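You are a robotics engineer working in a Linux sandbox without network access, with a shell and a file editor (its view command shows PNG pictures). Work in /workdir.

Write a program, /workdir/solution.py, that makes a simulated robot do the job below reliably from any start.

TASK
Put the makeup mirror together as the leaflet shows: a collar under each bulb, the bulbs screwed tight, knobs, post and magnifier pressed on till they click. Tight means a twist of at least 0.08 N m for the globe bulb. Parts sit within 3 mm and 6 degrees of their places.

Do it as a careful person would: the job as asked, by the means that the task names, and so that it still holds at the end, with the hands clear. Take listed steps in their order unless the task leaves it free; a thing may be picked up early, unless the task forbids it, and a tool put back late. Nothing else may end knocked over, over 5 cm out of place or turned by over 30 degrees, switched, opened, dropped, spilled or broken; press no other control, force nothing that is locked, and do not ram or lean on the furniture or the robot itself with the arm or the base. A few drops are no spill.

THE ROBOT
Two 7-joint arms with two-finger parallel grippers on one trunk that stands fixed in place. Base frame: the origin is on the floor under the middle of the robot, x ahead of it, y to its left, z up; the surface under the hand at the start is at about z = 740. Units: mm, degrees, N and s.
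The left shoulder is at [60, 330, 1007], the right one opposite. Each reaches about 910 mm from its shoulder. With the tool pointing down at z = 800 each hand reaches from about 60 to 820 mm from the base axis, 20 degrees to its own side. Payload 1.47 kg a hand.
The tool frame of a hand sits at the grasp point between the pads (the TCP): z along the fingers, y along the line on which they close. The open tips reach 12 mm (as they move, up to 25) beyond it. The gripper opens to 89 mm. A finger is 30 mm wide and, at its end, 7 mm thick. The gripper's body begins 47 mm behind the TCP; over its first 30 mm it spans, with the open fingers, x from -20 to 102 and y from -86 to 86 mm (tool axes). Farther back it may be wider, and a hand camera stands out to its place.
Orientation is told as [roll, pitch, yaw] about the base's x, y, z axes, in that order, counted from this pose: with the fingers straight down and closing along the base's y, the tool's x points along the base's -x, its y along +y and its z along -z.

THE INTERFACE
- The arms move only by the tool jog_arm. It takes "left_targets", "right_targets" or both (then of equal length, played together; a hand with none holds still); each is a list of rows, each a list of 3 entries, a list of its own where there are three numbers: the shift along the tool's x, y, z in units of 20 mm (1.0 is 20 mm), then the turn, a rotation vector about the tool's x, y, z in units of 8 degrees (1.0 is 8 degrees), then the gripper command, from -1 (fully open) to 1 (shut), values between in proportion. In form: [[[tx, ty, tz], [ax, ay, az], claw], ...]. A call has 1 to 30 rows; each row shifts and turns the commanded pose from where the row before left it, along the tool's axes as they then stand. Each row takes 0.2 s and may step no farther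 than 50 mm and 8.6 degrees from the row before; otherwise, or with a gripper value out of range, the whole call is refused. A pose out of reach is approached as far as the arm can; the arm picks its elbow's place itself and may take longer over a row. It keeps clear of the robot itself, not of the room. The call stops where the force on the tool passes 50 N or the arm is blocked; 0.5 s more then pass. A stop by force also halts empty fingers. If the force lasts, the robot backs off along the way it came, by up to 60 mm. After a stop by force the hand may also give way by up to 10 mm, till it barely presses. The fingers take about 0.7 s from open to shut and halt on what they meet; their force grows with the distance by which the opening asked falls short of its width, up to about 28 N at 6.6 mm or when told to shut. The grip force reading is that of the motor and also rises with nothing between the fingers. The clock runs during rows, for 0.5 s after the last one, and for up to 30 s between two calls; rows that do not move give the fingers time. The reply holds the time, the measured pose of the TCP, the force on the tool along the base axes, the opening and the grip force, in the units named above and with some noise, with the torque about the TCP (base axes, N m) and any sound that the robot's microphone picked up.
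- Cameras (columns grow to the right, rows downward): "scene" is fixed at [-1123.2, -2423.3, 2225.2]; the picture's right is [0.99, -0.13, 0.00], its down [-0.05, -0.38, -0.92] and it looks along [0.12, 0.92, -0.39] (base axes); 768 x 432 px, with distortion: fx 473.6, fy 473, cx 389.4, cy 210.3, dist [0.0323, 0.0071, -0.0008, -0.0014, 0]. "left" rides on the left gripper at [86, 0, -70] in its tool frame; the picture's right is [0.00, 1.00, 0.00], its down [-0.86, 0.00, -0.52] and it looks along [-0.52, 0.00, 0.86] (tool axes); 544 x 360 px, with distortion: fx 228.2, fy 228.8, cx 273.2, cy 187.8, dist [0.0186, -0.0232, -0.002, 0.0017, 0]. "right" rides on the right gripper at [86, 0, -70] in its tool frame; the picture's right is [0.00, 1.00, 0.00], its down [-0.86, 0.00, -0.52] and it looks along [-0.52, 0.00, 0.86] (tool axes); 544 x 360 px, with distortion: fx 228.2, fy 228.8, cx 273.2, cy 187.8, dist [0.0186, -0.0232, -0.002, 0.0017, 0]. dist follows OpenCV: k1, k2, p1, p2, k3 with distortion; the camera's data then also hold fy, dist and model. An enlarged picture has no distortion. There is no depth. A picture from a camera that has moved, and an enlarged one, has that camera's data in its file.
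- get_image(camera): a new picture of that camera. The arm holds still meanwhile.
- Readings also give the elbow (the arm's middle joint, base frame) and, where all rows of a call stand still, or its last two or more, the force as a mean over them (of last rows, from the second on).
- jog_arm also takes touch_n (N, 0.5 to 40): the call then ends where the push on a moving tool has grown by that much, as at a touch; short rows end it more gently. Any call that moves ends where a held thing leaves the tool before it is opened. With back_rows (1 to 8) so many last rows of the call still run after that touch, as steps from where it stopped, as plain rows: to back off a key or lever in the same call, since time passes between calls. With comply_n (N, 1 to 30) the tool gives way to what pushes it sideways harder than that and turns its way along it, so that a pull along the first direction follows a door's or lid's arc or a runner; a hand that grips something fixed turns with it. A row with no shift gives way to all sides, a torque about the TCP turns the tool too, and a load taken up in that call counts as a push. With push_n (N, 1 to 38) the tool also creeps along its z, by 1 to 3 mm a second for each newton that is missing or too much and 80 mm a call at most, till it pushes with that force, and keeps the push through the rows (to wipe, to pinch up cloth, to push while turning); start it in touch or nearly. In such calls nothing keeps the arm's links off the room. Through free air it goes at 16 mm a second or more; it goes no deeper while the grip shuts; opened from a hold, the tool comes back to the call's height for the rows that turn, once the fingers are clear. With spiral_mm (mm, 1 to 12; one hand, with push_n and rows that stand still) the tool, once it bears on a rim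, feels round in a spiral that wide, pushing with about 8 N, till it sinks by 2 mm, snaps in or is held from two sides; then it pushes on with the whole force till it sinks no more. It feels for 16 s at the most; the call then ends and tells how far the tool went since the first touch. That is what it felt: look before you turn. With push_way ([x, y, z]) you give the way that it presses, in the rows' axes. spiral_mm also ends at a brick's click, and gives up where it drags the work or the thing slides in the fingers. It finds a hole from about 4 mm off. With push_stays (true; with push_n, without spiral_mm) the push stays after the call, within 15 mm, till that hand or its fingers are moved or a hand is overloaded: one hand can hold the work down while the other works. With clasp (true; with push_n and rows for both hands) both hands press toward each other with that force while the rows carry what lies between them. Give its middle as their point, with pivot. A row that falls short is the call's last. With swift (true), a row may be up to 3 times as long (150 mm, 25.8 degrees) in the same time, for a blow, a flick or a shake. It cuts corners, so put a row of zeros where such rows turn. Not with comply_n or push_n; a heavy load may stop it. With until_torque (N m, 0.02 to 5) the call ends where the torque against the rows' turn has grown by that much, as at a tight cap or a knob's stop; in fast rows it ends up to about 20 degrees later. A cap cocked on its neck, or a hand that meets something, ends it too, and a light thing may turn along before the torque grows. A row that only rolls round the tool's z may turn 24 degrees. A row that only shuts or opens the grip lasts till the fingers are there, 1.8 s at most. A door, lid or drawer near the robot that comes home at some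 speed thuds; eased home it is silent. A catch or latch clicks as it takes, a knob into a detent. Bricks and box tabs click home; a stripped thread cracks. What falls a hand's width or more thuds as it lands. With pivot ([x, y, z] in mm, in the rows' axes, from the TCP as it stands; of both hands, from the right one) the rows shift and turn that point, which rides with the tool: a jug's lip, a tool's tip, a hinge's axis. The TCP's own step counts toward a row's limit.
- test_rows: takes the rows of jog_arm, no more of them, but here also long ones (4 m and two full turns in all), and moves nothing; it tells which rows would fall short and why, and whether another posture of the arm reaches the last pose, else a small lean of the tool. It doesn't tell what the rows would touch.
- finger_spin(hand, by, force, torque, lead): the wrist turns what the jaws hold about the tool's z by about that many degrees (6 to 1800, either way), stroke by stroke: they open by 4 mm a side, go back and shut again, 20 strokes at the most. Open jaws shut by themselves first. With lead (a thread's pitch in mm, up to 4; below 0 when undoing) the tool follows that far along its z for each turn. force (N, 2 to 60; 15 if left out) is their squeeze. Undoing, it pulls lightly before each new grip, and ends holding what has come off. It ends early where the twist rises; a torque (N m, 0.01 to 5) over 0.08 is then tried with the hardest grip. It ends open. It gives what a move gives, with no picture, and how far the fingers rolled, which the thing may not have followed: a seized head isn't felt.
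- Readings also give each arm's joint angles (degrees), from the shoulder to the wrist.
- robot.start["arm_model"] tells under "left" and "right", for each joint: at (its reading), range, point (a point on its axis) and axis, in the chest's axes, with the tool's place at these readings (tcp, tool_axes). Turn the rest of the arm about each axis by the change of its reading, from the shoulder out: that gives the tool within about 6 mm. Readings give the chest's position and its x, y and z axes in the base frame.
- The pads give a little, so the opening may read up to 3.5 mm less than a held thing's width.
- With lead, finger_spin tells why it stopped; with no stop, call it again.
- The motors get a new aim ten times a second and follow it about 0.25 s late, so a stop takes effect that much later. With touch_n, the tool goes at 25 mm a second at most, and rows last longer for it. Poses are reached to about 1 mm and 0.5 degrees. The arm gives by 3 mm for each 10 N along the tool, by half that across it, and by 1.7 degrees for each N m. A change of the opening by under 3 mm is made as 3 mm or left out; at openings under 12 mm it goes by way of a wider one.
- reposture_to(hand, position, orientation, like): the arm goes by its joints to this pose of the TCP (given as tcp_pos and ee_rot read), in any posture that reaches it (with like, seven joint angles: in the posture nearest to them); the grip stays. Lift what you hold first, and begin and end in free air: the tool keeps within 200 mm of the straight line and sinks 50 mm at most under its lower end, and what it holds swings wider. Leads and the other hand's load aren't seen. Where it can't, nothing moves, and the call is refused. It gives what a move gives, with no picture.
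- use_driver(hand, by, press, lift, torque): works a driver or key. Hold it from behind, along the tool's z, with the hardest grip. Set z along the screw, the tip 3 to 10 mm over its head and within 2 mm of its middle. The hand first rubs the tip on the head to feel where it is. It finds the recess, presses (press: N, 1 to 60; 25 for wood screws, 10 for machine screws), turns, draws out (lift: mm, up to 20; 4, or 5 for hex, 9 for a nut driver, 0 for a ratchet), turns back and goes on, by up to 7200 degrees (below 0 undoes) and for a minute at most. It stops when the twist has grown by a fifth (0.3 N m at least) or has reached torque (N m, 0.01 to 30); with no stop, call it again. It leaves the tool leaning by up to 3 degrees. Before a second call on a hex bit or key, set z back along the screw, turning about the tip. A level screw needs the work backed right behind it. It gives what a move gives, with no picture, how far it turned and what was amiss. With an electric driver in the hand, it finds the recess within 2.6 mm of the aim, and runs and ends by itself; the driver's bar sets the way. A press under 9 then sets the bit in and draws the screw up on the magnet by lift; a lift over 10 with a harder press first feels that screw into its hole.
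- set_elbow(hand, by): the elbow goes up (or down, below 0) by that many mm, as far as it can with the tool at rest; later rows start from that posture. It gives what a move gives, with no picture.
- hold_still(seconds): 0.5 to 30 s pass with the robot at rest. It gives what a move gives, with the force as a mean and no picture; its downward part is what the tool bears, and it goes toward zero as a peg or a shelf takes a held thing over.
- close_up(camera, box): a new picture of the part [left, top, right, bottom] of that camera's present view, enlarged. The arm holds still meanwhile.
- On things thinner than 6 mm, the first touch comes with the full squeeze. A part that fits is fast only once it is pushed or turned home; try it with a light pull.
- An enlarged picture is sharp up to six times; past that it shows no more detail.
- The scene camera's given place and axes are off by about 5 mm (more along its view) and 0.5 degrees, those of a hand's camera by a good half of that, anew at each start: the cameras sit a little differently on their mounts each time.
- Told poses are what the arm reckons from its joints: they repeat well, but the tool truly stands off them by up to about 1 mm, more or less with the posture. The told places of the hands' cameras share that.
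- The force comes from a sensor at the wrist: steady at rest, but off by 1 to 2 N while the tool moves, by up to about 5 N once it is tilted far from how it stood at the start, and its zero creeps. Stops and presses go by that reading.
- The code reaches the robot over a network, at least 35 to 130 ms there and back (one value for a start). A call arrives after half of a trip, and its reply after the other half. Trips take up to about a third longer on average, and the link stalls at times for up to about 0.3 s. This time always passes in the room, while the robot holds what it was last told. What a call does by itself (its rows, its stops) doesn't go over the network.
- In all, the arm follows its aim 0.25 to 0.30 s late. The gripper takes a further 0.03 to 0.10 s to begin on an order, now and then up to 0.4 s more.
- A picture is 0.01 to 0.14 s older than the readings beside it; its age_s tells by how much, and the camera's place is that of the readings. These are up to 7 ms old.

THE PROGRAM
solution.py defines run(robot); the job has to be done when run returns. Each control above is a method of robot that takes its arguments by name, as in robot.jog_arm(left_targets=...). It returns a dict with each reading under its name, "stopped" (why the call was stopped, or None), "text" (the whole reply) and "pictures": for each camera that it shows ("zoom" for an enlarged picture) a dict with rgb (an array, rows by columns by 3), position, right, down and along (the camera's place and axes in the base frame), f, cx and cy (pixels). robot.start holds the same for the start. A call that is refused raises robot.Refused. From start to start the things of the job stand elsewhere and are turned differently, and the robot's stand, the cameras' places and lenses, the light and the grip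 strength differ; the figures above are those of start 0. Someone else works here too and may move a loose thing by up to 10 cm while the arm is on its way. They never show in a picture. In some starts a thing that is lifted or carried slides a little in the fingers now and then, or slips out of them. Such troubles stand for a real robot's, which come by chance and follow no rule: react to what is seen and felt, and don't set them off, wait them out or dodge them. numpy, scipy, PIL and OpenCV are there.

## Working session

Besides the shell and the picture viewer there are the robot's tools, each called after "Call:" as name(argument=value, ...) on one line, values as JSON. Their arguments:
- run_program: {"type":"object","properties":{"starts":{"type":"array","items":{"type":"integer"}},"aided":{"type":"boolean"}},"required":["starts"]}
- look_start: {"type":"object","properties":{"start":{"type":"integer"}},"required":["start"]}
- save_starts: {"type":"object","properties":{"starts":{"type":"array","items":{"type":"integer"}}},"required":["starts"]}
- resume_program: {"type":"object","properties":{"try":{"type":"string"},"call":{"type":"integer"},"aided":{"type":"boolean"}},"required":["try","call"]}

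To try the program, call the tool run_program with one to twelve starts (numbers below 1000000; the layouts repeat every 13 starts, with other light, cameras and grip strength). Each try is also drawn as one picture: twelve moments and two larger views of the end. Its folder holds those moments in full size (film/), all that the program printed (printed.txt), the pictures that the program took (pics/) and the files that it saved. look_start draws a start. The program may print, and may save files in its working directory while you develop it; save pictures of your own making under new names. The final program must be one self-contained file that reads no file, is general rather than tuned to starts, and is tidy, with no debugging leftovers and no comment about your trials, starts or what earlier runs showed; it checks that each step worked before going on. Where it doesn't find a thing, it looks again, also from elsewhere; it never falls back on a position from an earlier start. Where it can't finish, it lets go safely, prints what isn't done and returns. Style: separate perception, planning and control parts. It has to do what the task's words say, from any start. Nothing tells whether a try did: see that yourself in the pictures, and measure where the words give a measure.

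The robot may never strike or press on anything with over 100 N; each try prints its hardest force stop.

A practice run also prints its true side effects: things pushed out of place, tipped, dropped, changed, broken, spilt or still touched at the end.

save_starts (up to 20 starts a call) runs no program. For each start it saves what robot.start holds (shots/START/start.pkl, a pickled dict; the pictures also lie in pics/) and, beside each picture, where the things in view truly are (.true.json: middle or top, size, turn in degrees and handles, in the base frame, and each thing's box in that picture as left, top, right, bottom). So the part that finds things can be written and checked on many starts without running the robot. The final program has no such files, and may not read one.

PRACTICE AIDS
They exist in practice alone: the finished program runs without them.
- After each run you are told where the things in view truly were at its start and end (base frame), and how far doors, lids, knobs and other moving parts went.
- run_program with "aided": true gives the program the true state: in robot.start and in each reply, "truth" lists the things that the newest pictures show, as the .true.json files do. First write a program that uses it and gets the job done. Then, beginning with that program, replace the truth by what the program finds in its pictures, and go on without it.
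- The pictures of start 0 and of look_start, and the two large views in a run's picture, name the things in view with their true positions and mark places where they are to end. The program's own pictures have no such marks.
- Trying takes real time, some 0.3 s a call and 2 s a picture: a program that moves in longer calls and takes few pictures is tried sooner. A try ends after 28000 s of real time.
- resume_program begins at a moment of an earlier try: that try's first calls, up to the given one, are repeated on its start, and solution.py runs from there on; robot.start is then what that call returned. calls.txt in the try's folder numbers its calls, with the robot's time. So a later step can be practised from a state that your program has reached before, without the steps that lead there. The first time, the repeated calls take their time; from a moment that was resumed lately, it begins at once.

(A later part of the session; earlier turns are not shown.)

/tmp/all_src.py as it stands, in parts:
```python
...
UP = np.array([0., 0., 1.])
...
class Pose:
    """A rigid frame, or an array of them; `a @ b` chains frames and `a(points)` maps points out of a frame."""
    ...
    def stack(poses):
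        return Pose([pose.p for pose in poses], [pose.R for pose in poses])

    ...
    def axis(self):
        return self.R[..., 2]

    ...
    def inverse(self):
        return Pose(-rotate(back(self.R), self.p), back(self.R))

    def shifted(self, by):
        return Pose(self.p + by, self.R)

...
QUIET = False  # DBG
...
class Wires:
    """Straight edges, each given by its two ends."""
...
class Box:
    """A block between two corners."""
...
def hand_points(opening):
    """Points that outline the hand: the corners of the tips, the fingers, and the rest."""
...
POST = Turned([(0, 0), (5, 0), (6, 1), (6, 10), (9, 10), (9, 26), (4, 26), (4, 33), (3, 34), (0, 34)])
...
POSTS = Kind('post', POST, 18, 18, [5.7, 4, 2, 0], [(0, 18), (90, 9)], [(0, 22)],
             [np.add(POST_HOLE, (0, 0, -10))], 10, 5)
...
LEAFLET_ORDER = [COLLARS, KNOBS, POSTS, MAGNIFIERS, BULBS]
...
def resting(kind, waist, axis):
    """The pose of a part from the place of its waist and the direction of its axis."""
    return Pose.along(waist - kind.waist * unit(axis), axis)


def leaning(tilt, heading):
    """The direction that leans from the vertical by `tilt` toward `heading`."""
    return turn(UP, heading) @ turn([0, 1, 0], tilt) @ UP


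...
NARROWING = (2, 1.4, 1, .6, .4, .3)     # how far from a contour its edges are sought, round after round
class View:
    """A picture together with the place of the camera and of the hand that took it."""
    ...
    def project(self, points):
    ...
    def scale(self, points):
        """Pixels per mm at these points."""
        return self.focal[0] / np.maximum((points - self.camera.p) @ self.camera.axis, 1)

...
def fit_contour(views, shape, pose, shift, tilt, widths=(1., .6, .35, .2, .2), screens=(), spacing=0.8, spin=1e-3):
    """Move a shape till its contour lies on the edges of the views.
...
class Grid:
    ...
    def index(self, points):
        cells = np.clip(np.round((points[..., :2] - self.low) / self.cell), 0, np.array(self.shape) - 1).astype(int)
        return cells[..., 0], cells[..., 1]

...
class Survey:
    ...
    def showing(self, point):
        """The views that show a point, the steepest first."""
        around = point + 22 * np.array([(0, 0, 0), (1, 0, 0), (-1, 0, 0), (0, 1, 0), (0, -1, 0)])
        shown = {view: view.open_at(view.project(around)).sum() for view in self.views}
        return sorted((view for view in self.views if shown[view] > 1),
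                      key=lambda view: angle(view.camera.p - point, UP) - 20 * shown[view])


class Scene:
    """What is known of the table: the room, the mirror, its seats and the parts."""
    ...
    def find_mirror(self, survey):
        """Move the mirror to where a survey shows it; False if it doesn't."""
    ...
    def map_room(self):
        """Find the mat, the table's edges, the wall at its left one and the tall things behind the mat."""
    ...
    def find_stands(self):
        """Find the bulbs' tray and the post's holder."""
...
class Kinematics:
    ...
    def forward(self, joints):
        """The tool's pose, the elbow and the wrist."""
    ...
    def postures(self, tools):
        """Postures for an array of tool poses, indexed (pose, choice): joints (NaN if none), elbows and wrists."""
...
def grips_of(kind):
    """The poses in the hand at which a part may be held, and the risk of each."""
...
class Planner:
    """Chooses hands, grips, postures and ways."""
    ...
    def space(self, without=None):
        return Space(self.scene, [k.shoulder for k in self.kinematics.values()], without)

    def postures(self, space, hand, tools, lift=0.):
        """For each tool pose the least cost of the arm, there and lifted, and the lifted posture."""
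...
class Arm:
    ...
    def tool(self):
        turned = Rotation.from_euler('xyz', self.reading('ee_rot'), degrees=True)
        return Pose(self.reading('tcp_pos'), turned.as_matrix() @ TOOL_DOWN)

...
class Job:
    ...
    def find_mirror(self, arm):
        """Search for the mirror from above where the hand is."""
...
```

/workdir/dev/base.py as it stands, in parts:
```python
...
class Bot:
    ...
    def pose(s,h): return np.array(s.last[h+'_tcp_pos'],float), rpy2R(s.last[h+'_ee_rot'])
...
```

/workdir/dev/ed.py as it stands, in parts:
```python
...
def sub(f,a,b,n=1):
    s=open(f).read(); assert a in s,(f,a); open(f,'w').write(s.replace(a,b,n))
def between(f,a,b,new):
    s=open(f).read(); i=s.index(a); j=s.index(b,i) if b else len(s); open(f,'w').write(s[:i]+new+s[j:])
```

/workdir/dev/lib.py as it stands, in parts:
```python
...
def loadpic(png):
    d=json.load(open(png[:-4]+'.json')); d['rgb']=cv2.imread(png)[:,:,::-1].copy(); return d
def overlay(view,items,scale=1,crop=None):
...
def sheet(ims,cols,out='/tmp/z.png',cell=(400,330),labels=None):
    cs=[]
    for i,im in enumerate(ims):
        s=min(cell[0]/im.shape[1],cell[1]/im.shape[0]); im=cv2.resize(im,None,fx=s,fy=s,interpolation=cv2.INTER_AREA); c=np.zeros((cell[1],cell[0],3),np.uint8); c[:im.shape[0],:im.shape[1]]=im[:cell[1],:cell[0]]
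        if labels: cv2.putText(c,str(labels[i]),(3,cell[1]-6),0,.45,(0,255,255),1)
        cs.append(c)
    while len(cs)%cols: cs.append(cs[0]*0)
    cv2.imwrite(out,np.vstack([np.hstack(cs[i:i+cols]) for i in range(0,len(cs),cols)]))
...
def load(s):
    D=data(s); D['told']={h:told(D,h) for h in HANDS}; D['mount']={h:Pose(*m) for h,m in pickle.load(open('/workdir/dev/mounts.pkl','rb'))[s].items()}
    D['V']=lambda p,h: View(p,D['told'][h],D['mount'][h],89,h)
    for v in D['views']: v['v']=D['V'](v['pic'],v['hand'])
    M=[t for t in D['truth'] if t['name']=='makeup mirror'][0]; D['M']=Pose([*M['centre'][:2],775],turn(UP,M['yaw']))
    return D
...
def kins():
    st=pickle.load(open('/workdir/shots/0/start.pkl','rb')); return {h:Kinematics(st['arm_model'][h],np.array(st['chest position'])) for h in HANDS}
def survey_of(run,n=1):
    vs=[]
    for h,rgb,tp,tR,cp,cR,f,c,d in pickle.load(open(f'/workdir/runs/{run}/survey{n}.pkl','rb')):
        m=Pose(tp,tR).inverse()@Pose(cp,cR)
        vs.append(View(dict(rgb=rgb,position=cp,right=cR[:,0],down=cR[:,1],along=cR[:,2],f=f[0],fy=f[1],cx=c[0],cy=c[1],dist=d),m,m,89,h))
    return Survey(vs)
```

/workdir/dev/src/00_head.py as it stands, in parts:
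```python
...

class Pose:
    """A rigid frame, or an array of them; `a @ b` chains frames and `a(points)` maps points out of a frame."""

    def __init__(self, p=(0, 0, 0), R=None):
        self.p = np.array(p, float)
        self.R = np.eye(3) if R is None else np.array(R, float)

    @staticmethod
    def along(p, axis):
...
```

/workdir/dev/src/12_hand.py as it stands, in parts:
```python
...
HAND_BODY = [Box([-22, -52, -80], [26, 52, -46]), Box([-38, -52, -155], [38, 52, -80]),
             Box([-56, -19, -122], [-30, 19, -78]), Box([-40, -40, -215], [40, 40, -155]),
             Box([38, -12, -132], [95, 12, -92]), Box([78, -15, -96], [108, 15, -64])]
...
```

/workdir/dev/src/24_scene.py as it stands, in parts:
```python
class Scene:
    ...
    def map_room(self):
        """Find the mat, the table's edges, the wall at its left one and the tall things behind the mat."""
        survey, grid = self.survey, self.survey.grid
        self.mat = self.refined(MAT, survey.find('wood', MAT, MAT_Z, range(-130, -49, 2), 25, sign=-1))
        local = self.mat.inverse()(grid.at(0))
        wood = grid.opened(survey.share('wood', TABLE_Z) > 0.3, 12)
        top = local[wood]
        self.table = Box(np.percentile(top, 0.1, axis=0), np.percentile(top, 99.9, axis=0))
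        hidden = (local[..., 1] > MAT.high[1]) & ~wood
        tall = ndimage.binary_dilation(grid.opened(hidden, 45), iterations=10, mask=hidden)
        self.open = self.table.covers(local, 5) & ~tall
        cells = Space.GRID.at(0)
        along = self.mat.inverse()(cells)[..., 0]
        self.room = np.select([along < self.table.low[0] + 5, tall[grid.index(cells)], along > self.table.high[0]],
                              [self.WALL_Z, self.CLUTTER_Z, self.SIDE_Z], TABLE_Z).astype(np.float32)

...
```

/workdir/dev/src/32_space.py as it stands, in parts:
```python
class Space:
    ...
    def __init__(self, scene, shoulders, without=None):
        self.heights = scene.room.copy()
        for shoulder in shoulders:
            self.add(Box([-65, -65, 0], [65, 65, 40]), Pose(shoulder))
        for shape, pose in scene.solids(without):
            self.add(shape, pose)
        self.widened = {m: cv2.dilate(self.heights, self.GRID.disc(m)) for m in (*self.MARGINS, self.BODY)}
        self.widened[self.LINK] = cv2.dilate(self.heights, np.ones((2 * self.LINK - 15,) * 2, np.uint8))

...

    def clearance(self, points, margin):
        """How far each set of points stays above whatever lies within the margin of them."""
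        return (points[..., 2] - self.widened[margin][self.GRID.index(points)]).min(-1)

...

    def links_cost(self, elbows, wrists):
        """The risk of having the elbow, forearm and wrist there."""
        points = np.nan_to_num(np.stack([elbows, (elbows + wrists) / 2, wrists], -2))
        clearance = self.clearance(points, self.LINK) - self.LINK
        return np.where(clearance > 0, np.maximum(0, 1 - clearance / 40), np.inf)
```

View /tmp/z.png

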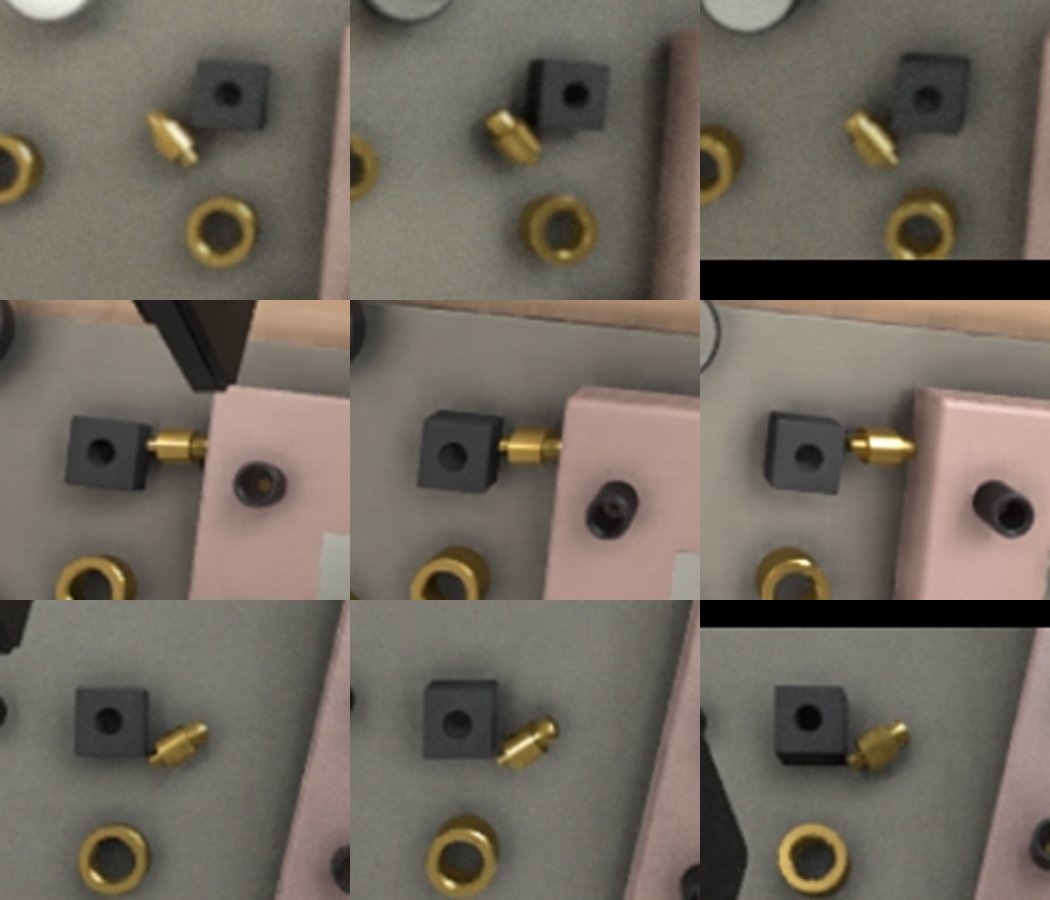

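```bash
cd /workdir; for s in 43 48; do echo == $s; grep -v -e travel runs/014_start$s/log.txt | awk '/== call.*post/{f=1} f' | cut -c1-130 | grep -v -E 'cand post.* 0\.[123][0-9] \[' | head -14; done; for s in 4 9 11; do python3 - <<E
import json,glob
for f in glob.glob('shots/$s/pics/*.true.json'):
    d=json.load(open(f)); d=d if isinstance(d,list) else d.get('things',d)
    for t in d:
        if 'post' in t['name'] or 'holder' in t['name']: print($s,f[-20:],t)
E
done 2>&1 | cut -c1-330
```

```text
== 43
[2727] == call 552 post [  0. -96. -10.] bring
[2730] TROUBLE no way was found to get at it
[2736] == call 553 post [  0. -96. -10.] survey
[2829] find_mirror 0.6623671 0.39 [669.2  -15.64 773.46]
[2943] cand post [755.   82.5] 3 0.40 [760.09  94.44 773.44] 0.00
[2943] survey: mirror [669.2  -15.64 773.46] missing {'post': 1}
[2943] == call 628 post [  0. -96. -10.] bring
[2943] TROUBLE none was found
[2943] == call 628 post [  0. -96. -10.] survey
[3030] find_mirror 0.6578263 0.39 [669.33 -15.39 773.49]
[3087] cand post [607.5 102.5] 3 0.40 [614.65 115.79 782.49] 89.59
[3087] survey: mirror [669.33 -15.39 773.49] missing {}
[3087] == call 682 post [  0. -96. -10.] bring
[3089] TROUBLE no way was found to get at it
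== 48
[2160] == call 339 post [  0. -96. -10.] bring
[2164] TROUBLE no way was found to get at it
[2172] == call 340 post [  0. -96. -10.] survey
[2267] find_mirror 0.67815804 0.54 [ 648.02 -111.16  774.59]
[2270] cand post [ 532.5 -272.5] 4 0.44 [ 533.43 -253.51  757.99] 90.01
[2271] cand post [655.  20.] 2 0.51 [678.83   5.23 783.58] 90.42
[2272] survey: mirror [ 648.02 -111.16  774.59] missing {}
[2272] == call 379 post [  0. -96. -10.] bring
[2274] TROUBLE no way was found to get at it
[2274] == call 379 post [  0. -96. -10.] survey
[2382] find_mirror 0.6742008 0.55 [ 647.94 -111.    774.54]
[2486] cand post [ 532.5 -272.5] 3 0.49 [ 533.28 -253.73  757.99] 90.48
[2486] survey: mirror [ 647.94 -111.    774.54] missing {}
[2486] == call 456 post [  0. -96. -10.] bring
4 /000_scene.true.json {'name': 'magnifier post', 'centre': [584.0, -246.0, 758.0], 'size': [18.0, 18.0, 34.0], 'yaw': -50.0, 'tilt': 90, 'foot_top_z': [745.0, 770.0]}
4 /000_right.true.json {'name': 'magnifier post', 'centre': [584.0, -246.0, 758.0], 'size': [18.0, 18.0, 34.0], 'yaw': -50.0, 'tilt': 90, 'foot_top_z': [745.0, 770.0], 'box': [264, 186, 281, 202]}
4 s/000_left.true.json {'name': 'magnifier post', 'centre': [584.0, -246.0, 758.0], 'size': [18.0, 18.0, 34.0], 'yaw': -50.0, 'tilt': 90, 'foot_top_z': [745.0, 770.0], 'box': [39, 198, 61, 213]}
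9 /000_scene.true.json {'name': 'magnifier post', 'centre': [533.0, -271.0, 758.0], 'size': [18.0, 18.0, 34.0], 'yaw': -3.0, 'tilt': 90, 'foot_top_z': [747.0, 769.0]}
9 /000_right.true.json {'name': 'magnifier post', 'centre': [533.0, -271.0, 758.0], 'size': [18.0, 18.0, 34.0], 'yaw': -3.0, 'tilt': 90, 'foot_top_z': [747.0, 769.0], 'box': [307, 153, 330, 165]}
9 s/000_left.true.json {'name': 'magnifier post', 'centre': [533.0, -271.0, 758.0], 'size': [18.0, 18.0, 34.0], 'yaw': -3.0, 'tilt': 90, 'foot_top_z': [747.0, 769.0], 'box': [58, 160, 75, 171]}
11 /000_scene.true.json {'name': 'magnifier post', 'centre': [554.0, -174.0, 758.0], 'size': [18.0, 18.0, 34.0], 'yaw': 32.0, 'tilt': 90, 'foot_top_z': [747.0, 768.0]}
11 /000_right.true.json {'name': 'magnifier post', 'centre': [554.0, -174.0, 758.0], 'size': [18.0, 18.0, 34.0], 'yaw': 32.0, 'tilt': 90, 'foot_top_z': [747.0, 768.0], 'box': [237, 166, 255, 180]}
11 s/000_left.true.json {'name': 'magnifier post', 'centre': [554.0, -174.0, 758.0], 'size': [18.0, 18.0, 34.0], 'yaw': 32.0, 'tilt': 90, 'foot_top_z': [747.0, 768.0], 'box': [67, 183, 85, 197]}
```

```bash
cd /workdir; cat >> dev/lib.py <<'E'
def run_pics(run):
    run='/workdir/runs/'+run
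    calls=[l.split() for l in open(run+'/calls.txt') if l[0].isdigit()]
    nums=[(int(c[0]),c[3]) for c in calls if c[3] in('close_up','get_image')]
    ps=sorted((p for p in glob.glob(run+'/pics/*.png') if not p.split('/')[-1].startswith('000')),key=lambda p:int(p.split('/')[-1].split('_')[0]))
    return [(n,k,p) for (n,k),p in zip(nums,ps)]
def run_view(run,png,op=89,hand=None):
    M=pickle.load(open(f'/workdir/runs/{run}/mounts.pkl','rb')); pic=loadpic(png)
    hand=hand or pic.get('camera') or pic.get('of')
    m=M[hand]; return View(pic,Pose(m[0],m[1]),Pose(m[2],m[3]),op,hand)
E
cat runs/014_start43/pics/080_zoom.json | tr -d ' \n' | cut -c1-600; echo; cat > /tmp/p.py <<'E'
exec(open('/workdir/dev/lib.py').read())
os.chdir('/tmp'); QUIET=True
ims=[];lab=[]
for s,c in (43,[584,-246,758]),(48,[533,-271,758]),(50,[554,-174,758]):
    run=f'014_start{s}'; sv=survey_of(run); c=np.array(c,float)
    vs=sv.showing(c); zs=[]
    for n,k,p in run_pics(run):
        if k=='close_up':
            v=run_view(run,p,hand='right')
            if np.linalg.norm(v.project(c)-[v.width/2,v.height/2])<90 and v.scale(c)>2: zs.append(v)
    print(s,len(vs),len(zs))
    gs=[resting(POSTS,c,leaning(90,h)) for h in range(0,360,15)]
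    for views in (vs,zs[:1]):
        if not views: continue
        fits=sorted((fit_contour(views,POST,g,(2,2,.15),6,NARROWING,(),1.2) for g in gs),key=lambda f:-f.evidence)
        print([(round(f.score,2),round(math.degrees(math.atan2(*f.pose.axis[1::-1]))),f.pose([0,0,17]).round(1)) for f in fits[:5]])
        f=fits[0]
        for v in views[:2]:
            ims.append(overlay(v,[(POST,f.pose)],scale=7/v.scale(c),crop=50)); lab.append(f'{s} {f.score:.2f}')
sheet(ims,3,labels=lab,cell=(360,330))
E
python3 /tmp/p.py
```

```text
43 5 2
[(np.float64(0.28), 42, array([ 583.5, -246.8,  756.4])), (np.float64(0.28), 36, array([ 583.4, -246.8,  756.2])), (np.float64(0.24), -132, array([ 584.9, -245.2,  757. ])), (np.float64(0.22), -150, array([ 585.1, -246.2,  758.5])), (np.float64(0.22), -13, array([ 582.9, -244.2,  757.5]))]
[(np.float64(0.5), 42, array([ 583.3, -246.3,  757.9])), (np.float64(0.35), -139, array([ 584.6, -244.7,  758. ])), (np.float64(0.34), 34, array([ 583. , -246. ,  757.8])), (np.float64(0.32), 132, array([ 585.6, -246.4,  758. ])), (np.float64(0.29), -48, array([ 583.1, -246. ,  757.9]))]
48 4 4
[(np.float64(0.39), -93, array([ 532.3, -270.5,  757.8])), (np.float64(0.35), -99, array([ 532.9, -270.5,  757.6])), (np.float64(0.34), 88, array([ 532.2, -272. ,  758.3])), (np.float64(0.29), 79, array([ 531.3, -272. ,  758. ])), (np.float64(0.25), -116, array([ 533.4, -270.3,  757.5]))]
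[(np.float64(0.76), -93, array([ 532.1, -270.9,  758. ])), (np.float64(0.44), 87, array([ 532.3, -272.8,  758.4])), (np.float64(0.37), -101, array([ 533.8, -270.1,  757.4])), (np.float64(0.35), -3, array([ 531.9, -271.1,  757.4])), (np.float64(0.35), 177, array([ 534.1, -271.2,  757.6]))]
50 8 0
[(np.float64(0.34), -59, array([ 554.3, -172.5,  757.2])), (np.float64(0.31), -68, array([ 554.3, -172.7,  757.6])), (np.float64(0.27), 120, array([ 554.7, -174.4,  758.5])), (np.float64(0.26), -45, array([ 553. , -173.9,  757.8])), (np.float64(0.25), 109, array([ 554.8, -175.1,  757.5]))]cat: runs/014_start43/pics/080_zoom.json: No such file or directory
```

View /tmp/z.png

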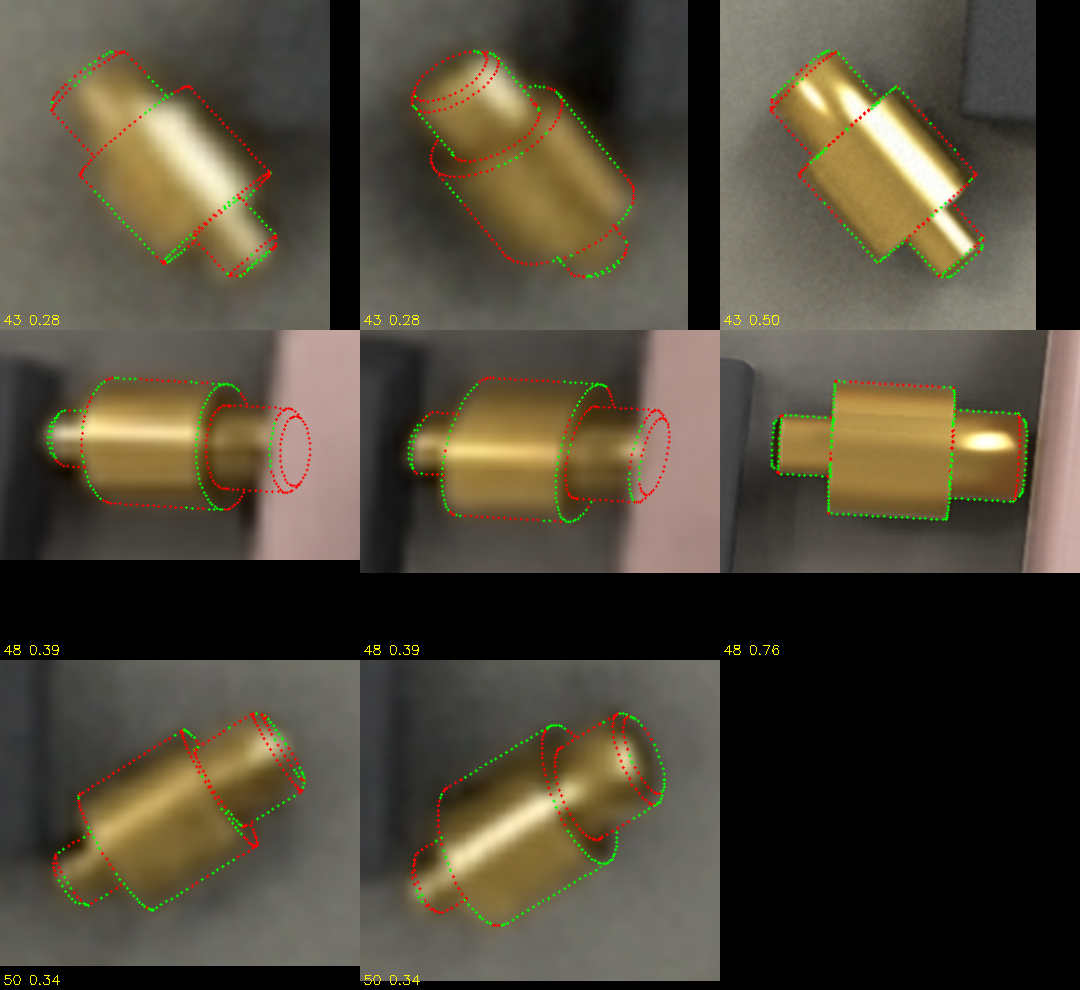

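```bash
cd /workdir; grep -A8 '== call 655' runs/014_start46/log.txt | cut -c1-170; grep -h -e STOPPED -e REFUSED runs/014_*/log.txt | cut -c1-200; python3 - <<'E'
import json
d=json.load(open('shots/7/pics/000_scene.true.json')); d=d if isinstance(d,list) else d['things']
for t in d:
    if not any(w in t['name'] for w in('collar','knob')): print(t['name'],t.get('centre',t.get('top')),t['size'],t.get('yaw'),t.get('tilt'))
E
cat > /tmp/p.py <<'E'
exec(open('/workdir/dev/lib.py').read())
ps=run_pics('014_start46'); print(ps[-1]); pic=loadpic(ps[-1][2]); print({k:v for k,v in pic.items() if k!='rgb'})
v=run_view('014_start46',ps[-1][2],hand='left'); print(v.tool.p,v.tool.R)
f=sorted(glob.glob('/workdir/runs/014_start46/film/*.png')); print(f[-3:])
sheet([cv2.imread(x) for x in f[-2:]]+[cv2.imread(ps[-1][2])],3,cell=(500,360))
print([len(x) for x in hand_points(36)], [len(grips_of(k)[1]) for k in LEAFLET_ORDER])
E
python3 /tmp/p.py
```

```text
[3525] == call 655 bulb [120.   82.    0.5] bring
[3528]  plan left 4.69 final [619.22 413.83 768.34] 90.89 tilt 40.89 50.39 grip [-5.    0.   17.15] open 54.00
[3543]   travel left 1 [619.81 421.25 839.58] err 7.80 3.07
[3547]   take 0.79 1.00 [ 0.29 -0.56  0.02] 0.89 [619.91 413.24 768.85]
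[3557]   STOPPED jog_arm stopped in row 7 (left hand): the arm was blocked; the commanded pose is now the measured one
[3559]   STOPPED jog_arm stopped in row 2 (left hand): the arm was blocked; the commanded pose is now the measured one
[3559] TROUBLE something is in the way
[2380]   STOPPED jog_arm stopped in row 14 (left hand): the force on the tool passed its limit at 52 N (the readings are from after the stop); the commanded pose is now the measured one
[1911]   REFUSED it found no way there; nothing moved [690.79 173.33 860.47] [ 29.84  60.79  12.98  53.52   2.2   38.81 152.  ]
[3557]   STOPPED jog_arm stopped in row 7 (left hand): the arm was blocked; the commanded pose is now the measured one
[3559]   STOPPED jog_arm stopped in row 2 (left hand): the arm was blocked; the commanded pose is now the measured one
[2704]   REFUSED it found no way there; nothing moved [ 687.13 -113.29  881.82] [  35.74   53.99    2.46   56.53  -12.13   50.92 -152.  ]
makeup mirror [566.0, 106.0, 768.0] [304.0, 260.0, 40.0] -6.0 1
globe bulb [602.0, 270.0, 784.0] [40.0, 40.0, 61.0] -93.0 0
globe bulb [619.0, 402.0, 769.0] [40.0, 40.0, 61.0] -5.0 90
globe bulb [843.0, 353.0, 766.0] [40.0, 40.0, 61.0] 22.0 70
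globe bulb [493.0, 423.0, 757.0] [40.0, 40.0, 61.0] 12.0 70
globe bulb [737.0, 420.0, 760.0] [40.0, 40.0, 61.0] 135.0 90
globe bulb [694.0, 400.0, 769.0] [40.0, 40.0, 61.0] -140.0 90
magnifier post [551.0, -182.0, 770.0] [18.0, 18.0, 34.0] -93.0 0
(660, 'close_up', '/workdir/runs/014_start46/pics/716_zoom.png')
{'position': [618.2, 395.3, 952.5], 'right': [-0.9955, 0.0948, -0.0033], 'down': [0.0939, 0.9808, -0.171], 'along': [-0.013, -0.1705, -0.9853], 'f': 654.9, 'cx': 271.9, 'cy': -0.7, 'age_s': 0.123}
[621.28 414.22 841.93] [[-0.07 -1.   -0.06]
 [-0.75  0.09 -0.65]
 [ 0.66 -0.   -0.76]]
['/workdir/runs/014_start46/film/09_928s.png', '/workdir/runs/014_start46/film/10_1087s.png', '/workdir/runs/014_start46/film/11_1246s.png']
[16, 216, 756] [294, 294, 294, 225, 873]
```

View /tmp/z.png

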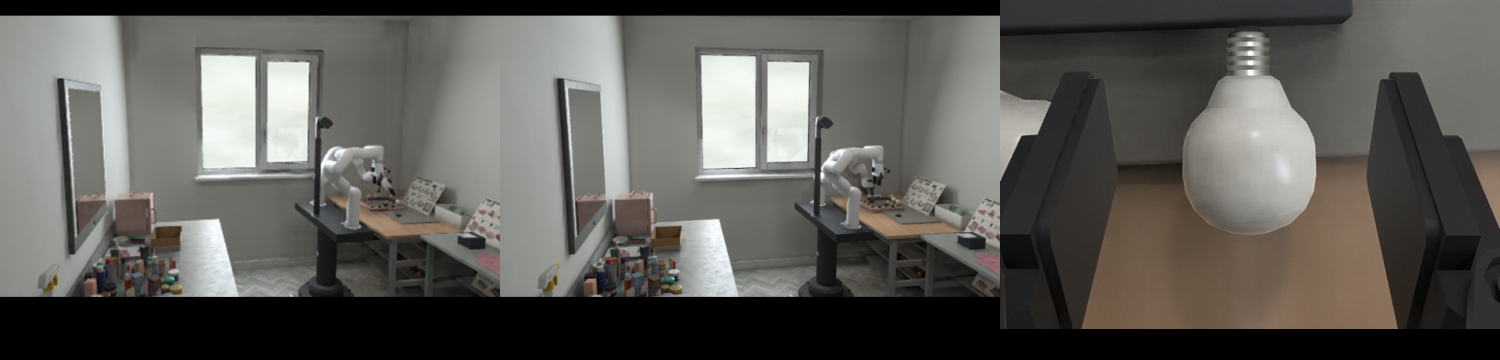

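```bash
cd /workdir; cat > /tmp/p.py <<'E'
exec(open('/workdir/dev/lib.py').read())
os.chdir('/tmp'); QUIET=True
sv=survey_of('014_start46'); C=Scene(); C.survey=sv; C.map_room(); C.find_mirror(sv); C.find_stands()
print(C.mat.p,C.mat.R[:,0],C.table.low,C.table.high)
ps=run_pics('014_start46'); v=run_view('014_start46',ps[-1][2],hand='left')
P=Planner(C,kins()); sp=P.space()
c,j=P.postures(sp,'left',Pose.stack([v.tool.shifted(-55*UP)]),55); print(c,j)
t,e,w=P.kinematics['left'].forward(j[0]); print(e,w,[C.mat.inverse()(x)[0]-C.table.low[0] for x in (e,w,t.p)], P.kinematics['left'].low,P.kinematics['left'].high, P.kinematics['left'].hand,P.kinematics['left'].fore,P.kinematics['left'].upper)
wall=Wires([[(C.table.low[0],-300,-9),(C.table.low[0],300,-9)]])
sheet([overlay(x,[(wall,C.mat)]) for x in sv.views[-3:]],3,cell=(500,340))
E
python3 /tmp/p.py; grep -h travel runs/014_*/log.txt | awk '{print $(NF-1), $NF, $0}' | sort -rn | head -8 | cut -c1-120;  grep -h travel runs/014_*/log.txt | awk '{print $NF, $0}' | sort -rn | head -8 | cut -c1-120
```

```text
[656.21  26.37 748.99] [-0.07 -1.   -0.  ] [-584.75 -420.27 -749.  ] [ 618.84  330.5  -748.99]
[0.26] [[ -32.28   41.87   13.73   84.16   28.01   76.18 -128.  ]]
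[ 264.    444.18 1191.26] [ 572.87  545.85 1058.85] [np.float64(195.99262570758737), np.float64(72.5445468940103), np.float64(200.38582039734484)] [-175. -116. -175.   -3. -175.  -95. -175.] [175. 118. 175. 181. 175. 178. 175.] [-75.96  -0.   246.89] [-77.53  -0.   342.44] [ 52.48   0.   293.  ]
7.80 3.07 [3543]   travel left 1 [619.81 421.25 839.58] err 7.80 3.07
2.46 0.48 [2273]   travel right 0 [577.64  43.31 857.63] err 2.46 0.48
2.14 0.55 [ 695]   travel right 0 [652.12 119.27 860.82] err 2.14 0.55
1.95 1.16 [1153]   travel right 0 [569.27 115.56 859.58] err 1.95 1.16
1.76 0.63 [2180]   travel right 0 [493.71   9.61 855.23] err 1.76 0.63
1.68 0.74 [1572]   travel right 0 [660.48   3.36 859.  ] err 1.68 0.74
1.67 0.38 [ 620]   travel right 1 [ 607.62 -316.02  830.77] err 1.67 0.38
1.66 0.96 [2760]   travel right 0 [709.63 -85.04 936.14] err 1.66 0.96
18.36 [ 135]   travel left 0 [511.95 186.75 964.76] err 0.35 18.36
16.46 [ 128]   travel left 0 [511.95 186.75 964.76] err 0.43 16.46
14.56 [ 120]   travel left 1 [511.95 186.75 964.76] err 0.46 14.56
11.38 [4020]   travel left 0 [425.97 247.33 825.47] err 0.43 11.38
10.17 [ 161]   travel right 0 [400.57 -15.85 964.  ] err 0.57 10.17
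9.74 [5006]   travel right 0 [450.48 177.16 825.47] err 0.51 9.74
8.30 [1579]   travel left 1 [560.68 288.15 968.5 ] err 0.47 8.30
7.67 [ 476]   travel right 0 [ 563.16 -338.75  910.49] err 0.32 7.67
```

View /tmp/z.png

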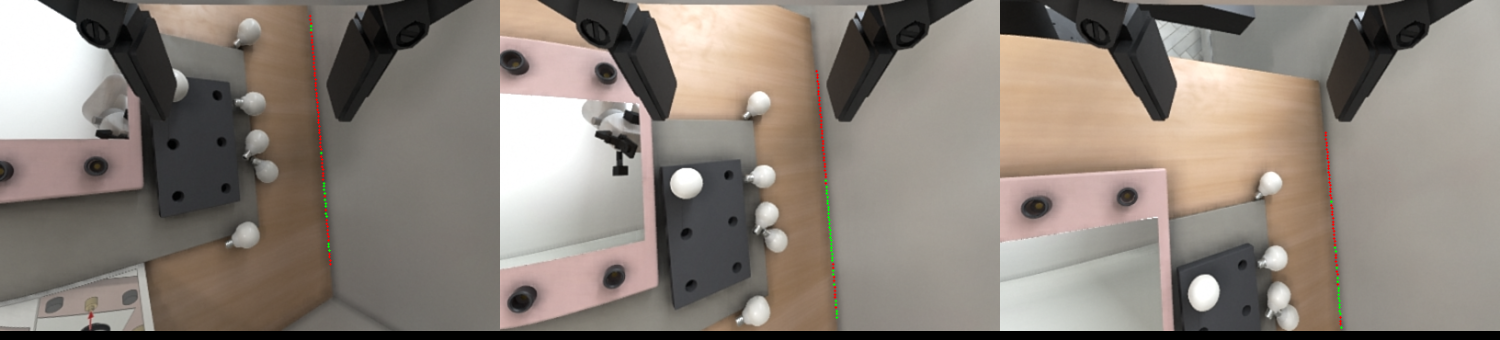

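```bash
cd /workdir; python3 - <<'E'
import glob,re,numpy as np
from collections import defaultdict
F=defaultdict(list)
num=lambda s:[float(x) for x in re.findall(r'-?\d+\.?\d*',s)]
for f in sorted(glob.glob('runs/014_*/log.txt')):
    k=None; tot=0
    for l in open(f):
        l=l[7:].strip(); w=l.split()
        if l.startswith('== call'): k=w[3]; tot=0; head=l
        elif w[0]=='aim' and not l.startswith('aim [0. 0. 0.]'): print(f[9:16],k,l[:60])
        elif w[0] in('felt','pushed'): F[k,w[0]].append(float(w[1]))
        elif l.startswith('press touch'): F[k,'ptouch'].append(num(l)[2])
        elif w[0]=='inspect': F[w[1],'insp_score'].append(float(w[2]))
        elif w[0]=='take': F[k,'take'].append(float(w[1]))
        elif w[0]=='HEARD': F[k,'heard '+head.split()[-1]+' '+l[6:50]].append(1)
        elif w[0]=='stroke':
            tot+=float(w[1])
            if w[-1]=='True': F[k,'stop at'].append(tot)
        elif w[0]=='grip':
            n=num(l); F[k,'grip'].append(max(n[0],n[5]))
            if np.linalg.norm(n[1:4])>1.6 or n[4]>2.5 or n[5]>n[0]+.05: print(f[9:16],l[:110])
for k,v in sorted(F.items()): print(k,len(v),np.percentile(v,[0,10,50,90,100]).round(2))
E
grep -B8 -A4 'STOPPED' runs/014_start40/log.txt | cut -c1-140
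```

```text
start40 grip knob 0.82 [0.07 0.12 0.74] 0.23 loose 0.88 [-0.88  0.08  1.68] 0.40
start40 grip bulb 0.55 [ 0.28 -0.15  0.5 ] 0.43 loose 0.64 [ 0.36 -0.89  0.65] 1.59
start41 grip bulb 0.60 [ 0.15 -0.15 -0.06] 0.72 loose 0.67 [ 0.98 -0.16 -2.66] 3.91
start45 collar aim [0.9 0.  0. ] err [0.48 0.17 0.3 ]
start45 collar aim [0.  0.9 0. ] err [-0.33  0.07 -0.  ]
start45 collar aim [-0.9  0.   0. ] err [0.02 0.43 0.8 ]
start45 collar aim [-0.  -0.9  0. ] err [-0.83 -0.14 -0.99]
start45 grip collar 0.54 [-0.44  0.06  0.26] 4.04 loose 0.84 [ 0.79  0.16 -0.99] 7.48
start45 knob aim [0.9 0.  0. ] err [ 0.17 -0.07 -0.08]
start45 knob aim [0.  0.9 0. ] err [-0.25  0.19  0.33]
start45 knob aim [-0.9  0.   0. ] err [-0.35 -0.21 -0.07]
start49 knob aim [0.9 0.  0. ] err [0.28 0.39 0.13]
start49 knob aim [0.  0.9 0. ] err [ 0.02 -0.21 -0.07]
start49 grip knob 0.75 [-0.19 -0.   -0.54] 0.13 loose 0.81 [ 0.86  0.2  -1.79] 0.59
start51 knob aim [0.9 0.  0. ] err [-0.1   0.51  0.24]
start51 knob aim [0.  0.9 0. ] err [ 0.3  -0.19 -0.06]
start51 knob aim [-0.9  0.   0. ] err [0.46 0.16 0.41]
start51 grip bulb 0.65 [-0.59  0.16 -0.23] 0.58 loose 0.71 [-2.43 -1.03  1.11] 3.10
('bulb', 'felt') 23 [7.98 8.35 8.81 9.34 9.49]
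('bulb', 'grip') 30 [0.6  0.64 0.7  0.74 0.76]
('bulb', 'insp_score') 65 [0.51 0.67 0.79 0.89 0.91]
('bulb', 'stop at') 23 [2.20000e-01 1.06403e+03 1.06861e+03 1.07811e+03 1.08023e+03]
('bulb', 'take') 40 [0.71 0.74 0.78 0.93 0.97]
('collar', 'felt') 64 [-0.88 -0.23  0.37 12.65 14.79]
('collar', 'grip') 65 [0.73 0.81 0.86 0.89 0.9 ]
('collar', 'insp_score') 87 [0.26 0.79 0.85 0.89 0.91]
('collar', 'ptouch') 8 [-2.88 -2.04  0.15  1.83  2.34]
('collar', 'pushed') 29 [-0.69 -0.02  2.31  9.04 12.19]
('collar', 'take') 67 [0.68 0.74 0.8  0.83 0.85]
('knob', 'felt') 24 [-0.28  0.91  7.55  8.51  9.22]
('knob', 'grip') 16 [0.81 0.88 0.9  0.92 0.93]
('knob', 'heard secure heard: snap') 16 [1. 1. 1. 1. 1.]
('knob', 'insp_score') 16 [0.73 0.74 0.82 0.88 0.89]
('knob', 'ptouch') 16 [-0.74 -0.38  0.41  0.98  1.52]
('knob', 'pushed') 20 [1.02 1.62 5.89 8.33 9.23]
('knob', 'take') 16 [0.71 0.77 0.81 0.87 0.87]
('magnifier', 'felt') 6 [2.4  2.42 2.64 6.34 6.89]
('magnifier', 'grip') 6 [0.87 0.88 0.9  0.92 0.92]
('magnifier', 'heard secure heard: snap') 6 [1. 1. 1. 1. 1.]
('magnifier', 'insp_score') 6 [0.89 0.9  0.92 0.95 0.97]
('magnifier', 'ptouch') 6 [0.19 0.32 0.79 0.92 1.01]
('magnifier', 'pushed') 2 [1.68 1.74 1.98 2.23 2.29]
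('magnifier', 'take') 6 [0.78 0.8  0.84 0.88 0.88]
('post', 'felt') 6 [0.81 0.89 1.41 7.37 7.52]
('post', 'grip') 6 [0.79 0.84 0.9  0.92 0.92]
('post', 'heard secure heard: snap') 6 [1. 1. 1. 1. 1.]
('post', 'insp_score') 6 [0.82 0.84 0.9  0.94 0.94]
('post', 'ptouch') 6 [0.11 0.22 0.64 1.   1.01]
('post', 'pushed') 2 [2.22 2.23 2.28 2.34 2.35]
('post', 'take') 6 [0.83 0.84 0.9  0.94 0.94]
[2322] == call 390 post [  0. -96. -10.] secure
[2331]   travel right 0 [ 270. -300. 1080.] err 0.41 0.33
[2338]   travel left 0 [561.   124.72 878.19] err 1.17 0.79
[2348]   press touch [ 0.5  -0.12  1.01] 0.53
[2354]   push 15 [563.8 123.5 823.3] [  0.2   1.2 164.8] F [-2.3  0.5 14.5] idle [-0.4 -0.4  0. ]
[2359]   push 27 [564.1 123.5 822.9] [  0.    1.5 164.8] F [-2.1  0.2 25. ] idle [-0.4 -0.4  0. ]
[2365]   push 38 [563.8 123.6 822.8] [  0.2   1.8 164.8] F [-1.   0.3 35. ] idle [-0.4 -0.4  0. ]
[2367]   HEARD heard: snap
[2380]   STOPPED jog_arm stopped in row 14 (left hand): the force on the tool passed its limit at 52 N (the readings are from after the stop
[2383] == call 402 magnifier [  0. -96.  16.] bring
[2387]  plan right 0.05 final [ 400.55 -313.61  754.98] 0.00 tilt 0.00 0.34 grip [ 0.   0.  13.3] open 68.00
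[2395]   travel left 0 [ 270.  260. 1080.] err 0.55 1.19
[2400]   travel right 0 [ 400.55 -313.61  823.28] err 0.82 0.88
```

```bash
cd /workdir; for s in 45 49 51; do awk '/== call/{if(n>1) printf "%s", buf; buf=""; n=0} {if($0!~/travel|take|shut/) buf=buf substr($0,8,125) "\n"} /aim/{n++}' runs/014_start$s/log.txt; done | grep -v ' push 7' | head -75
```

```text
== call 289 collar [-120.   82.    0.] bring
 plan right 4.63 final [ 733.98 -483.87  746.51] 0.00 tilt 30.00 29.90 grip [ 9.   0.  23.6] open 50.00
  grip collar 0.85 [ 0.14  0.01 -0.14] 0.43 loose 0.85 [ 0.27  0.   -0.31] 0.43
  sight 2 0.83 [-0.11  0.99 -0.56] [775.23  82.88 773.55]
  aim [0. 0. 0.] err [ 0.21 -0.52  0.09]
  felt 13.29 [-0.03 -0.64 13.29]
  pushed 5.99 [-0.35 -0.34  5.99]
  pushed 5.33 [-0.35 -0.47  5.33]
  aim [0.9 0.  0. ] err [0.48 0.17 0.3 ]
  felt 11.89 [ 0.56  0.55 11.89]
  pushed 10.02 [ 1.22  1.01 10.02]
  pushed 8.94 [1.44 1.25 8.94]
  pushed 8.94 [1.44 1.25 8.94]
  aim [0.  0.9 0. ] err [-0.33  0.07 -0.  ]
  felt 9.80 [0.1  0.49 9.8 ]
  pushed 9.43 [0.93 1.18 9.43]
  aim [-0.9  0.   0. ] err [0.02 0.43 0.8 ]
  felt 14.79 [-1.39 -0.9  14.79]
  pushed 5.71 [-1.27 -0.38  5.71]
  pushed 5.50 [-1.27 -0.36  5.51]
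  aim [-0.  -0.9  0. ] err [-0.83 -0.14 -0.99]
  felt 9.68 [-0.96 -0.68  9.68]
  pushed 7.00 [-0.98 -0.23  7.  ]
  pushed 6.52 [-1.03 -0.15  6.52]
  grip collar 0.54 [-0.44  0.06  0.26] 4.04 loose 0.84 [ 0.79  0.16 -0.99] 7.48
  sight 2 0.82 [-1.4  -0.05 -0.53] [773.83  82.83 773.58]
 replan 3.93 7.49 1.98
  grip collar 0.84 [ 0.06 -0.08  0.05] 0.26 loose 0.85 [ 0.05 -0.1   0.06] 0.26
  sight 2 0.82 [ 0.04 -0.11 -0.22] [773.87  82.71 773.89]
  aim [0. 0. 0.] err [-0.21 -0.08 -0.67]
  felt 13.53 [ 0.24 -0.09 13.53]
  pushed 4.95 [-0.32 -0.16  4.95]
  pushed 4.57 [-0.33 -0.09  4.57]
  sight 1 0.79 [-0.02 -0.12  0.05] [773.85  82.59 774.16]
  inspect collar 0.88 0.84 [ 0.12 -0.25 -0.22] 0.37
== call 415 knob [  62. -102.    0.] bring
 plan right 1.52 final [ 794.4  -460.97  747.93] 0.00 tilt 20.00 20.12 grip [ 9.    0.   21.13] open 38.00
  grip knob 0.93 [ 0.44 -0.02  0.09] 0.12 loose 0.93 [ 0.72 -0.02 -0.2 ] 0.26
  sight 3 0.78 [ 0.9   0.2  -0.17] [583.14 -92.9  774.4 ]
  aim [0. 0. 0.] err [-0.36  0.15  0.23]
  felt 8.03 [0.06 0.03 8.03]
  pushed 8.24 [0.15 0.23 8.24]
  aim [0.9 0.  0. ] err [ 0.17 -0.07 -0.08]
  felt 8.12 [ 0.77 -0.23  8.12]
  pushed 8.33 [ 0.97 -0.13  8.33]
  aim [0.  0.9 0. ] err [-0.25  0.19  0.33]
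  felt 9.22 [0.37 0.98 9.23]
  pushed 9.23 [0.47 1.01 9.23]
  aim [-0.9  0.   0. ] err [-0.35 -0.21 -0.07]
  felt 8.13 [-0.78  0.19  8.13]
  pushed 3.93 [-0.48 -0.52  3.93]
  pushed 1.73 [-0.28  0.01  1.73]
  sight 3 0.78 [ 0.19 -0.25 -0.01] [583.33 -93.15 774.56]
  inspect knob 0.82 1.00 [-0.09 -0.2   1.93] 0.56
== call 404 knob [  62. -102.    0.] bring
 plan right 0.03 final [ 683.07 -265.76  757.08] 0.00 tilt 0.00 0.29 grip [ 0.    0.   19.43] open 38.00
  grip knob 0.88 [-0.24 -0.   -0.51] 0.05 loose 0.89 [ 0.1   0.01 -0.83] 0.12
  sight 3 0.74 [-0.43 -1.69  0.05] [577.14  41.51 775.25]
  aim [0. 0. 0.] err [ 0.05  0.16 -0.68]
  felt 7.73 [0.48 0.21 7.72]
  pushed 7.93 [0.68 0.31 7.92]
  aim [0.9 0.  0. ] err [0.28 0.39 0.13]
  felt 8.43 [1.21 0.28 8.43]
  pushed 8.23 [0.98 0.18 8.23]
  aim [0.  0.9 0. ] err [ 0.02 -0.21 -0.07]
  felt 7.63 [-0.09  0.41  7.63]
  pushed 3.22 [-0.69 -0.36  3.23]
  sight 3 0.73 [ 1.05  0.33 -0.07] [578.19  41.83 775.13]
  inspect knob 0.73 1.00 [-0.23 -0.26  2.27] 1.33
== call 356 knob [  62. -102.    0.] bring
 plan right 1.60 final [ 751.98 -493.64  756.98] 0.00 tilt 10.00 9.50 grip [ 0.    0.   23.13] open 38.00
  grip knob 0.88 [ 0.19  0.05 -0.04] 0.25 loose 0.89 [ 0.37  0.07 -0.21] 0.26
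  sight 3 0.77 [ 0.33 -1.05 -0.35] [520.09 -67.67 772.81]
  aim [0. 0. 0.] err [ 0.46 -0.26  0.14]
  felt 8.24 [ 0.09 -0.48  8.24]
```

```bash
cd /workdir/dev/src; cp -r ../src ../src_014; cat ../ed.py; cat > /tmp/e.py <<'E'
exec(open('/workdir/dev/ed.py').read())
sub('12_hand.py',"""Box([-56, -19, -122], [-30, 19, -78]), Box([-40, -40, -215], [40, 40, -155]),""","""Box([-56, -19, -122], [-30, 19, -78]), Box([-42, -42, -280], [42, 42, -155]),""")
between('32_space.py','    def clearance','    def links_cost','''    def clearance(self, poses, points, margin):
        """How far the points, carried to each of the poses, stay above whatever lies within the margin of them."""
        frames = np.dstack([poses.R, poses.p - [*self.GRID.low, 0]]).astype(np.float32)
        points = np.c_[points, np.ones(len(points))].T.astype(np.float32)
        gaps = np.zeros(len(frames))
        for batch in batches(len(frames), 200):
            x, y, z = np.ascontiguousarray(frames[batch].swapaxes(0, 1)) @ points
            below = cv2.remap(self.widened[margin], y, x, cv2.INTER_NEAREST, borderMode=cv2.BORDER_REPLICATE)
            gaps[batch] = (z - below).min(1)
        return gaps

    def hand_cost(self, tools, opening):
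        """The risk of having the hand at each of these poses; infinite where it would touch something."""
        corners, fingers, rest = hand_points(round(opening))
        cost = np.full(len(tools.p), np.inf)
        fit = np.flatnonzero(self.clearance(tools, corners, 0) > 0.8)
        fit = fit[self.clearance(tools[fit], rest, self.BODY) > 5]
        for margin, risk in reversed(self.MARGINS.items()):
            fit = fit[self.clearance(tools[fit], fingers, margin) > 0.8]
            cost[fit] = risk
        return cost

''')
sub('32_space.py',"""        clearance = self.clearance(points, self.LINK) - self.LINK
""","""        clearance = (points[..., 2] - self.widened[self.LINK][self.GRID.index(points)]).min(-1) - self.LINK
""")
sub('32_space.py',"np.ones((2 * self.LINK - 15,) * 2, np.uint8)","np.ones((2 * self.LINK + 31,) * 2, np.uint8)")
sub('24_scene.py',"along < self.table.low[0] + 5","along < self.table.low[0] + 15")
sub('00_head.py','''class Pose:''','''def batches(count, size):
    return [slice(i, i + size) for i in range(0, count, size)]


class Pose:''')
E
python3 /tmp/e.py; sed -n 1,60p 32_space.py | grep -n "def " ; cd /tmp; cat > /tmp/prof.py <<'E'
import cProfile,pstats,sys,resource
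sys.argv=sys.argv[1:]
cProfile.run(open(sys.argv[0]).read(),'/tmp/prof.out')
import io; s=io.StringIO(); pstats.Stats('/tmp/prof.out',stream=s).sort_stats('cumulative').print_stats(28); print('\n'.join(l[:130] for l in s.getvalue().splitlines()[7:])); print('maxrss MB',resource.getrusage(0).ru_maxrss/1024)
E
python3 /tmp/prof.py /tmp/t6.py 30
```

```text
import os
os.chdir('/workdir/dev/src')
def sub(f,a,b,n=1):
    s=open(f).read(); assert a in s,(f,a); open(f,'w').write(s.replace(a,b,n))
def between(f,a,b,new):
    s=open(f).read(); i=s.index(a); j=s.index(b,i) if b else len(s); open(f,'w').write(s[:i]+new+s[j:])
7:    def __init__(self, scene, shoulders, without=None):
16:    def add(self, shape, pose):
26:    def clearance(self, poses, points, margin):
37:    def hand_cost(self, tools, opening):
48:    def links_cost(self, elbows, wrists):
== 30
col l3.4[p-30 x-9 d1] | r1.0[p-0 x9 d4] | r2.0[p-20 x-9 d2] | r0.4[p-0 x0 d4] | r0.7[p-0 x9 d4] | r0.5[p-0 x0 d4]
kno r0.0[p-0 x0 d6]Pl0.0/0 | r0.4[p-0 x9 d6]Pr0.0/0
pos 
mag r0.0[p-0 x0 d9]Pr0.0/0
bul l1.8[p30 x0 d11]Sl1.7/90/20 | l1.9[p40 x0 d11]Sr1.1/120/10 | l3.8[p50 x-5 d11]Sl0.7/165/0 | l5.9[p90 x0 d7]>l2.2[p40 x0 d11]Sr0.7/165/0 | l7.3[p90 x0 d7]>r2.2[p40 x0 d11]Sl0.8/165/0 | l7.3[p60 x-5 d4]Sr0.8/165/0
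37 s
   ncalls  tottime  percall  cumtime  percall filename:lineno(function)
    409/1    0.007    0.000   37.265   37.265 {built-in method builtins.exec}
       17    0.006    0.000   35.170    2.069 /tmp/all_src.py:1280(carry)
      162    0.135    0.001   24.875    0.154 /tmp/all_src.py:1249(rate)
       17    0.003    0.000   21.946    1.291 /tmp/all_src.py:1295(choose)
      162    0.181    0.001   21.393    0.132 /tmp/all_src.py:1236(postures)
       34    0.001    0.000   17.817    0.524 /tmp/all_src.py:1274(rate_seat)
      324   10.331    0.032   14.774    0.046 /tmp/all_src.py:1049(postures)
       77    0.001    0.000   11.242    0.146 /tmp/all_src.py:1233(space)
       77    0.010    0.000   11.241    0.146 /tmp/all_src.py:1089(__init__)
     2173    0.156    0.000    6.851    0.003 /tmp/all_src.py:1098(add)
     1711    1.195    0.001    5.417    0.003 /tmp/all_src.py:177(skin)
      462    4.299    0.009    4.299    0.009 {dilate}
      324    1.316    0.004    4.148    0.013 /tmp/all_src.py:1075(strain)
    48892    4.053    0.000    4.053    0.000 {method 'reduce' of 'numpy.ufunc' objects}
    19783    0.011    0.000    3.170    0.000 {method 'min' of 'numpy.ndarray' objects}
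      630    0.030    0.000    2.746    0.004 /tmp/all_src.py:1119(hand_cost)
     2754    2.521    0.001    2.712    0.001 /tmp/all_src.py:44(about)
     3780    0.888    0.000    2.612    0.001 /tmp/all_src.py:1108(clearance)
      162    0.394    0.002    2.067    0.013 /tmp/all_src.py:1130(links_cost)
     4283    1.344    0.000    1.346    0.000 /tmp/all_src.py:55(rotate)
    18708    1.184    0.000    1.184    0.000 {remap}
        6    0.002    0.000    1.053    0.175 /tmp/all_src.py:1373(screw)
     2368    0.506    0.000    0.913    0.000 /tmp/all_src.py:649(index)
     1711    0.702    0.000    0.702    0.000 {method 'at' of 'numpy.ufunc' objects}
     1629    0.004    0.000    0.632    0.000 {method 'sum' of 'numpy.ndarray' objects}


maxrss MB 563.703125
```

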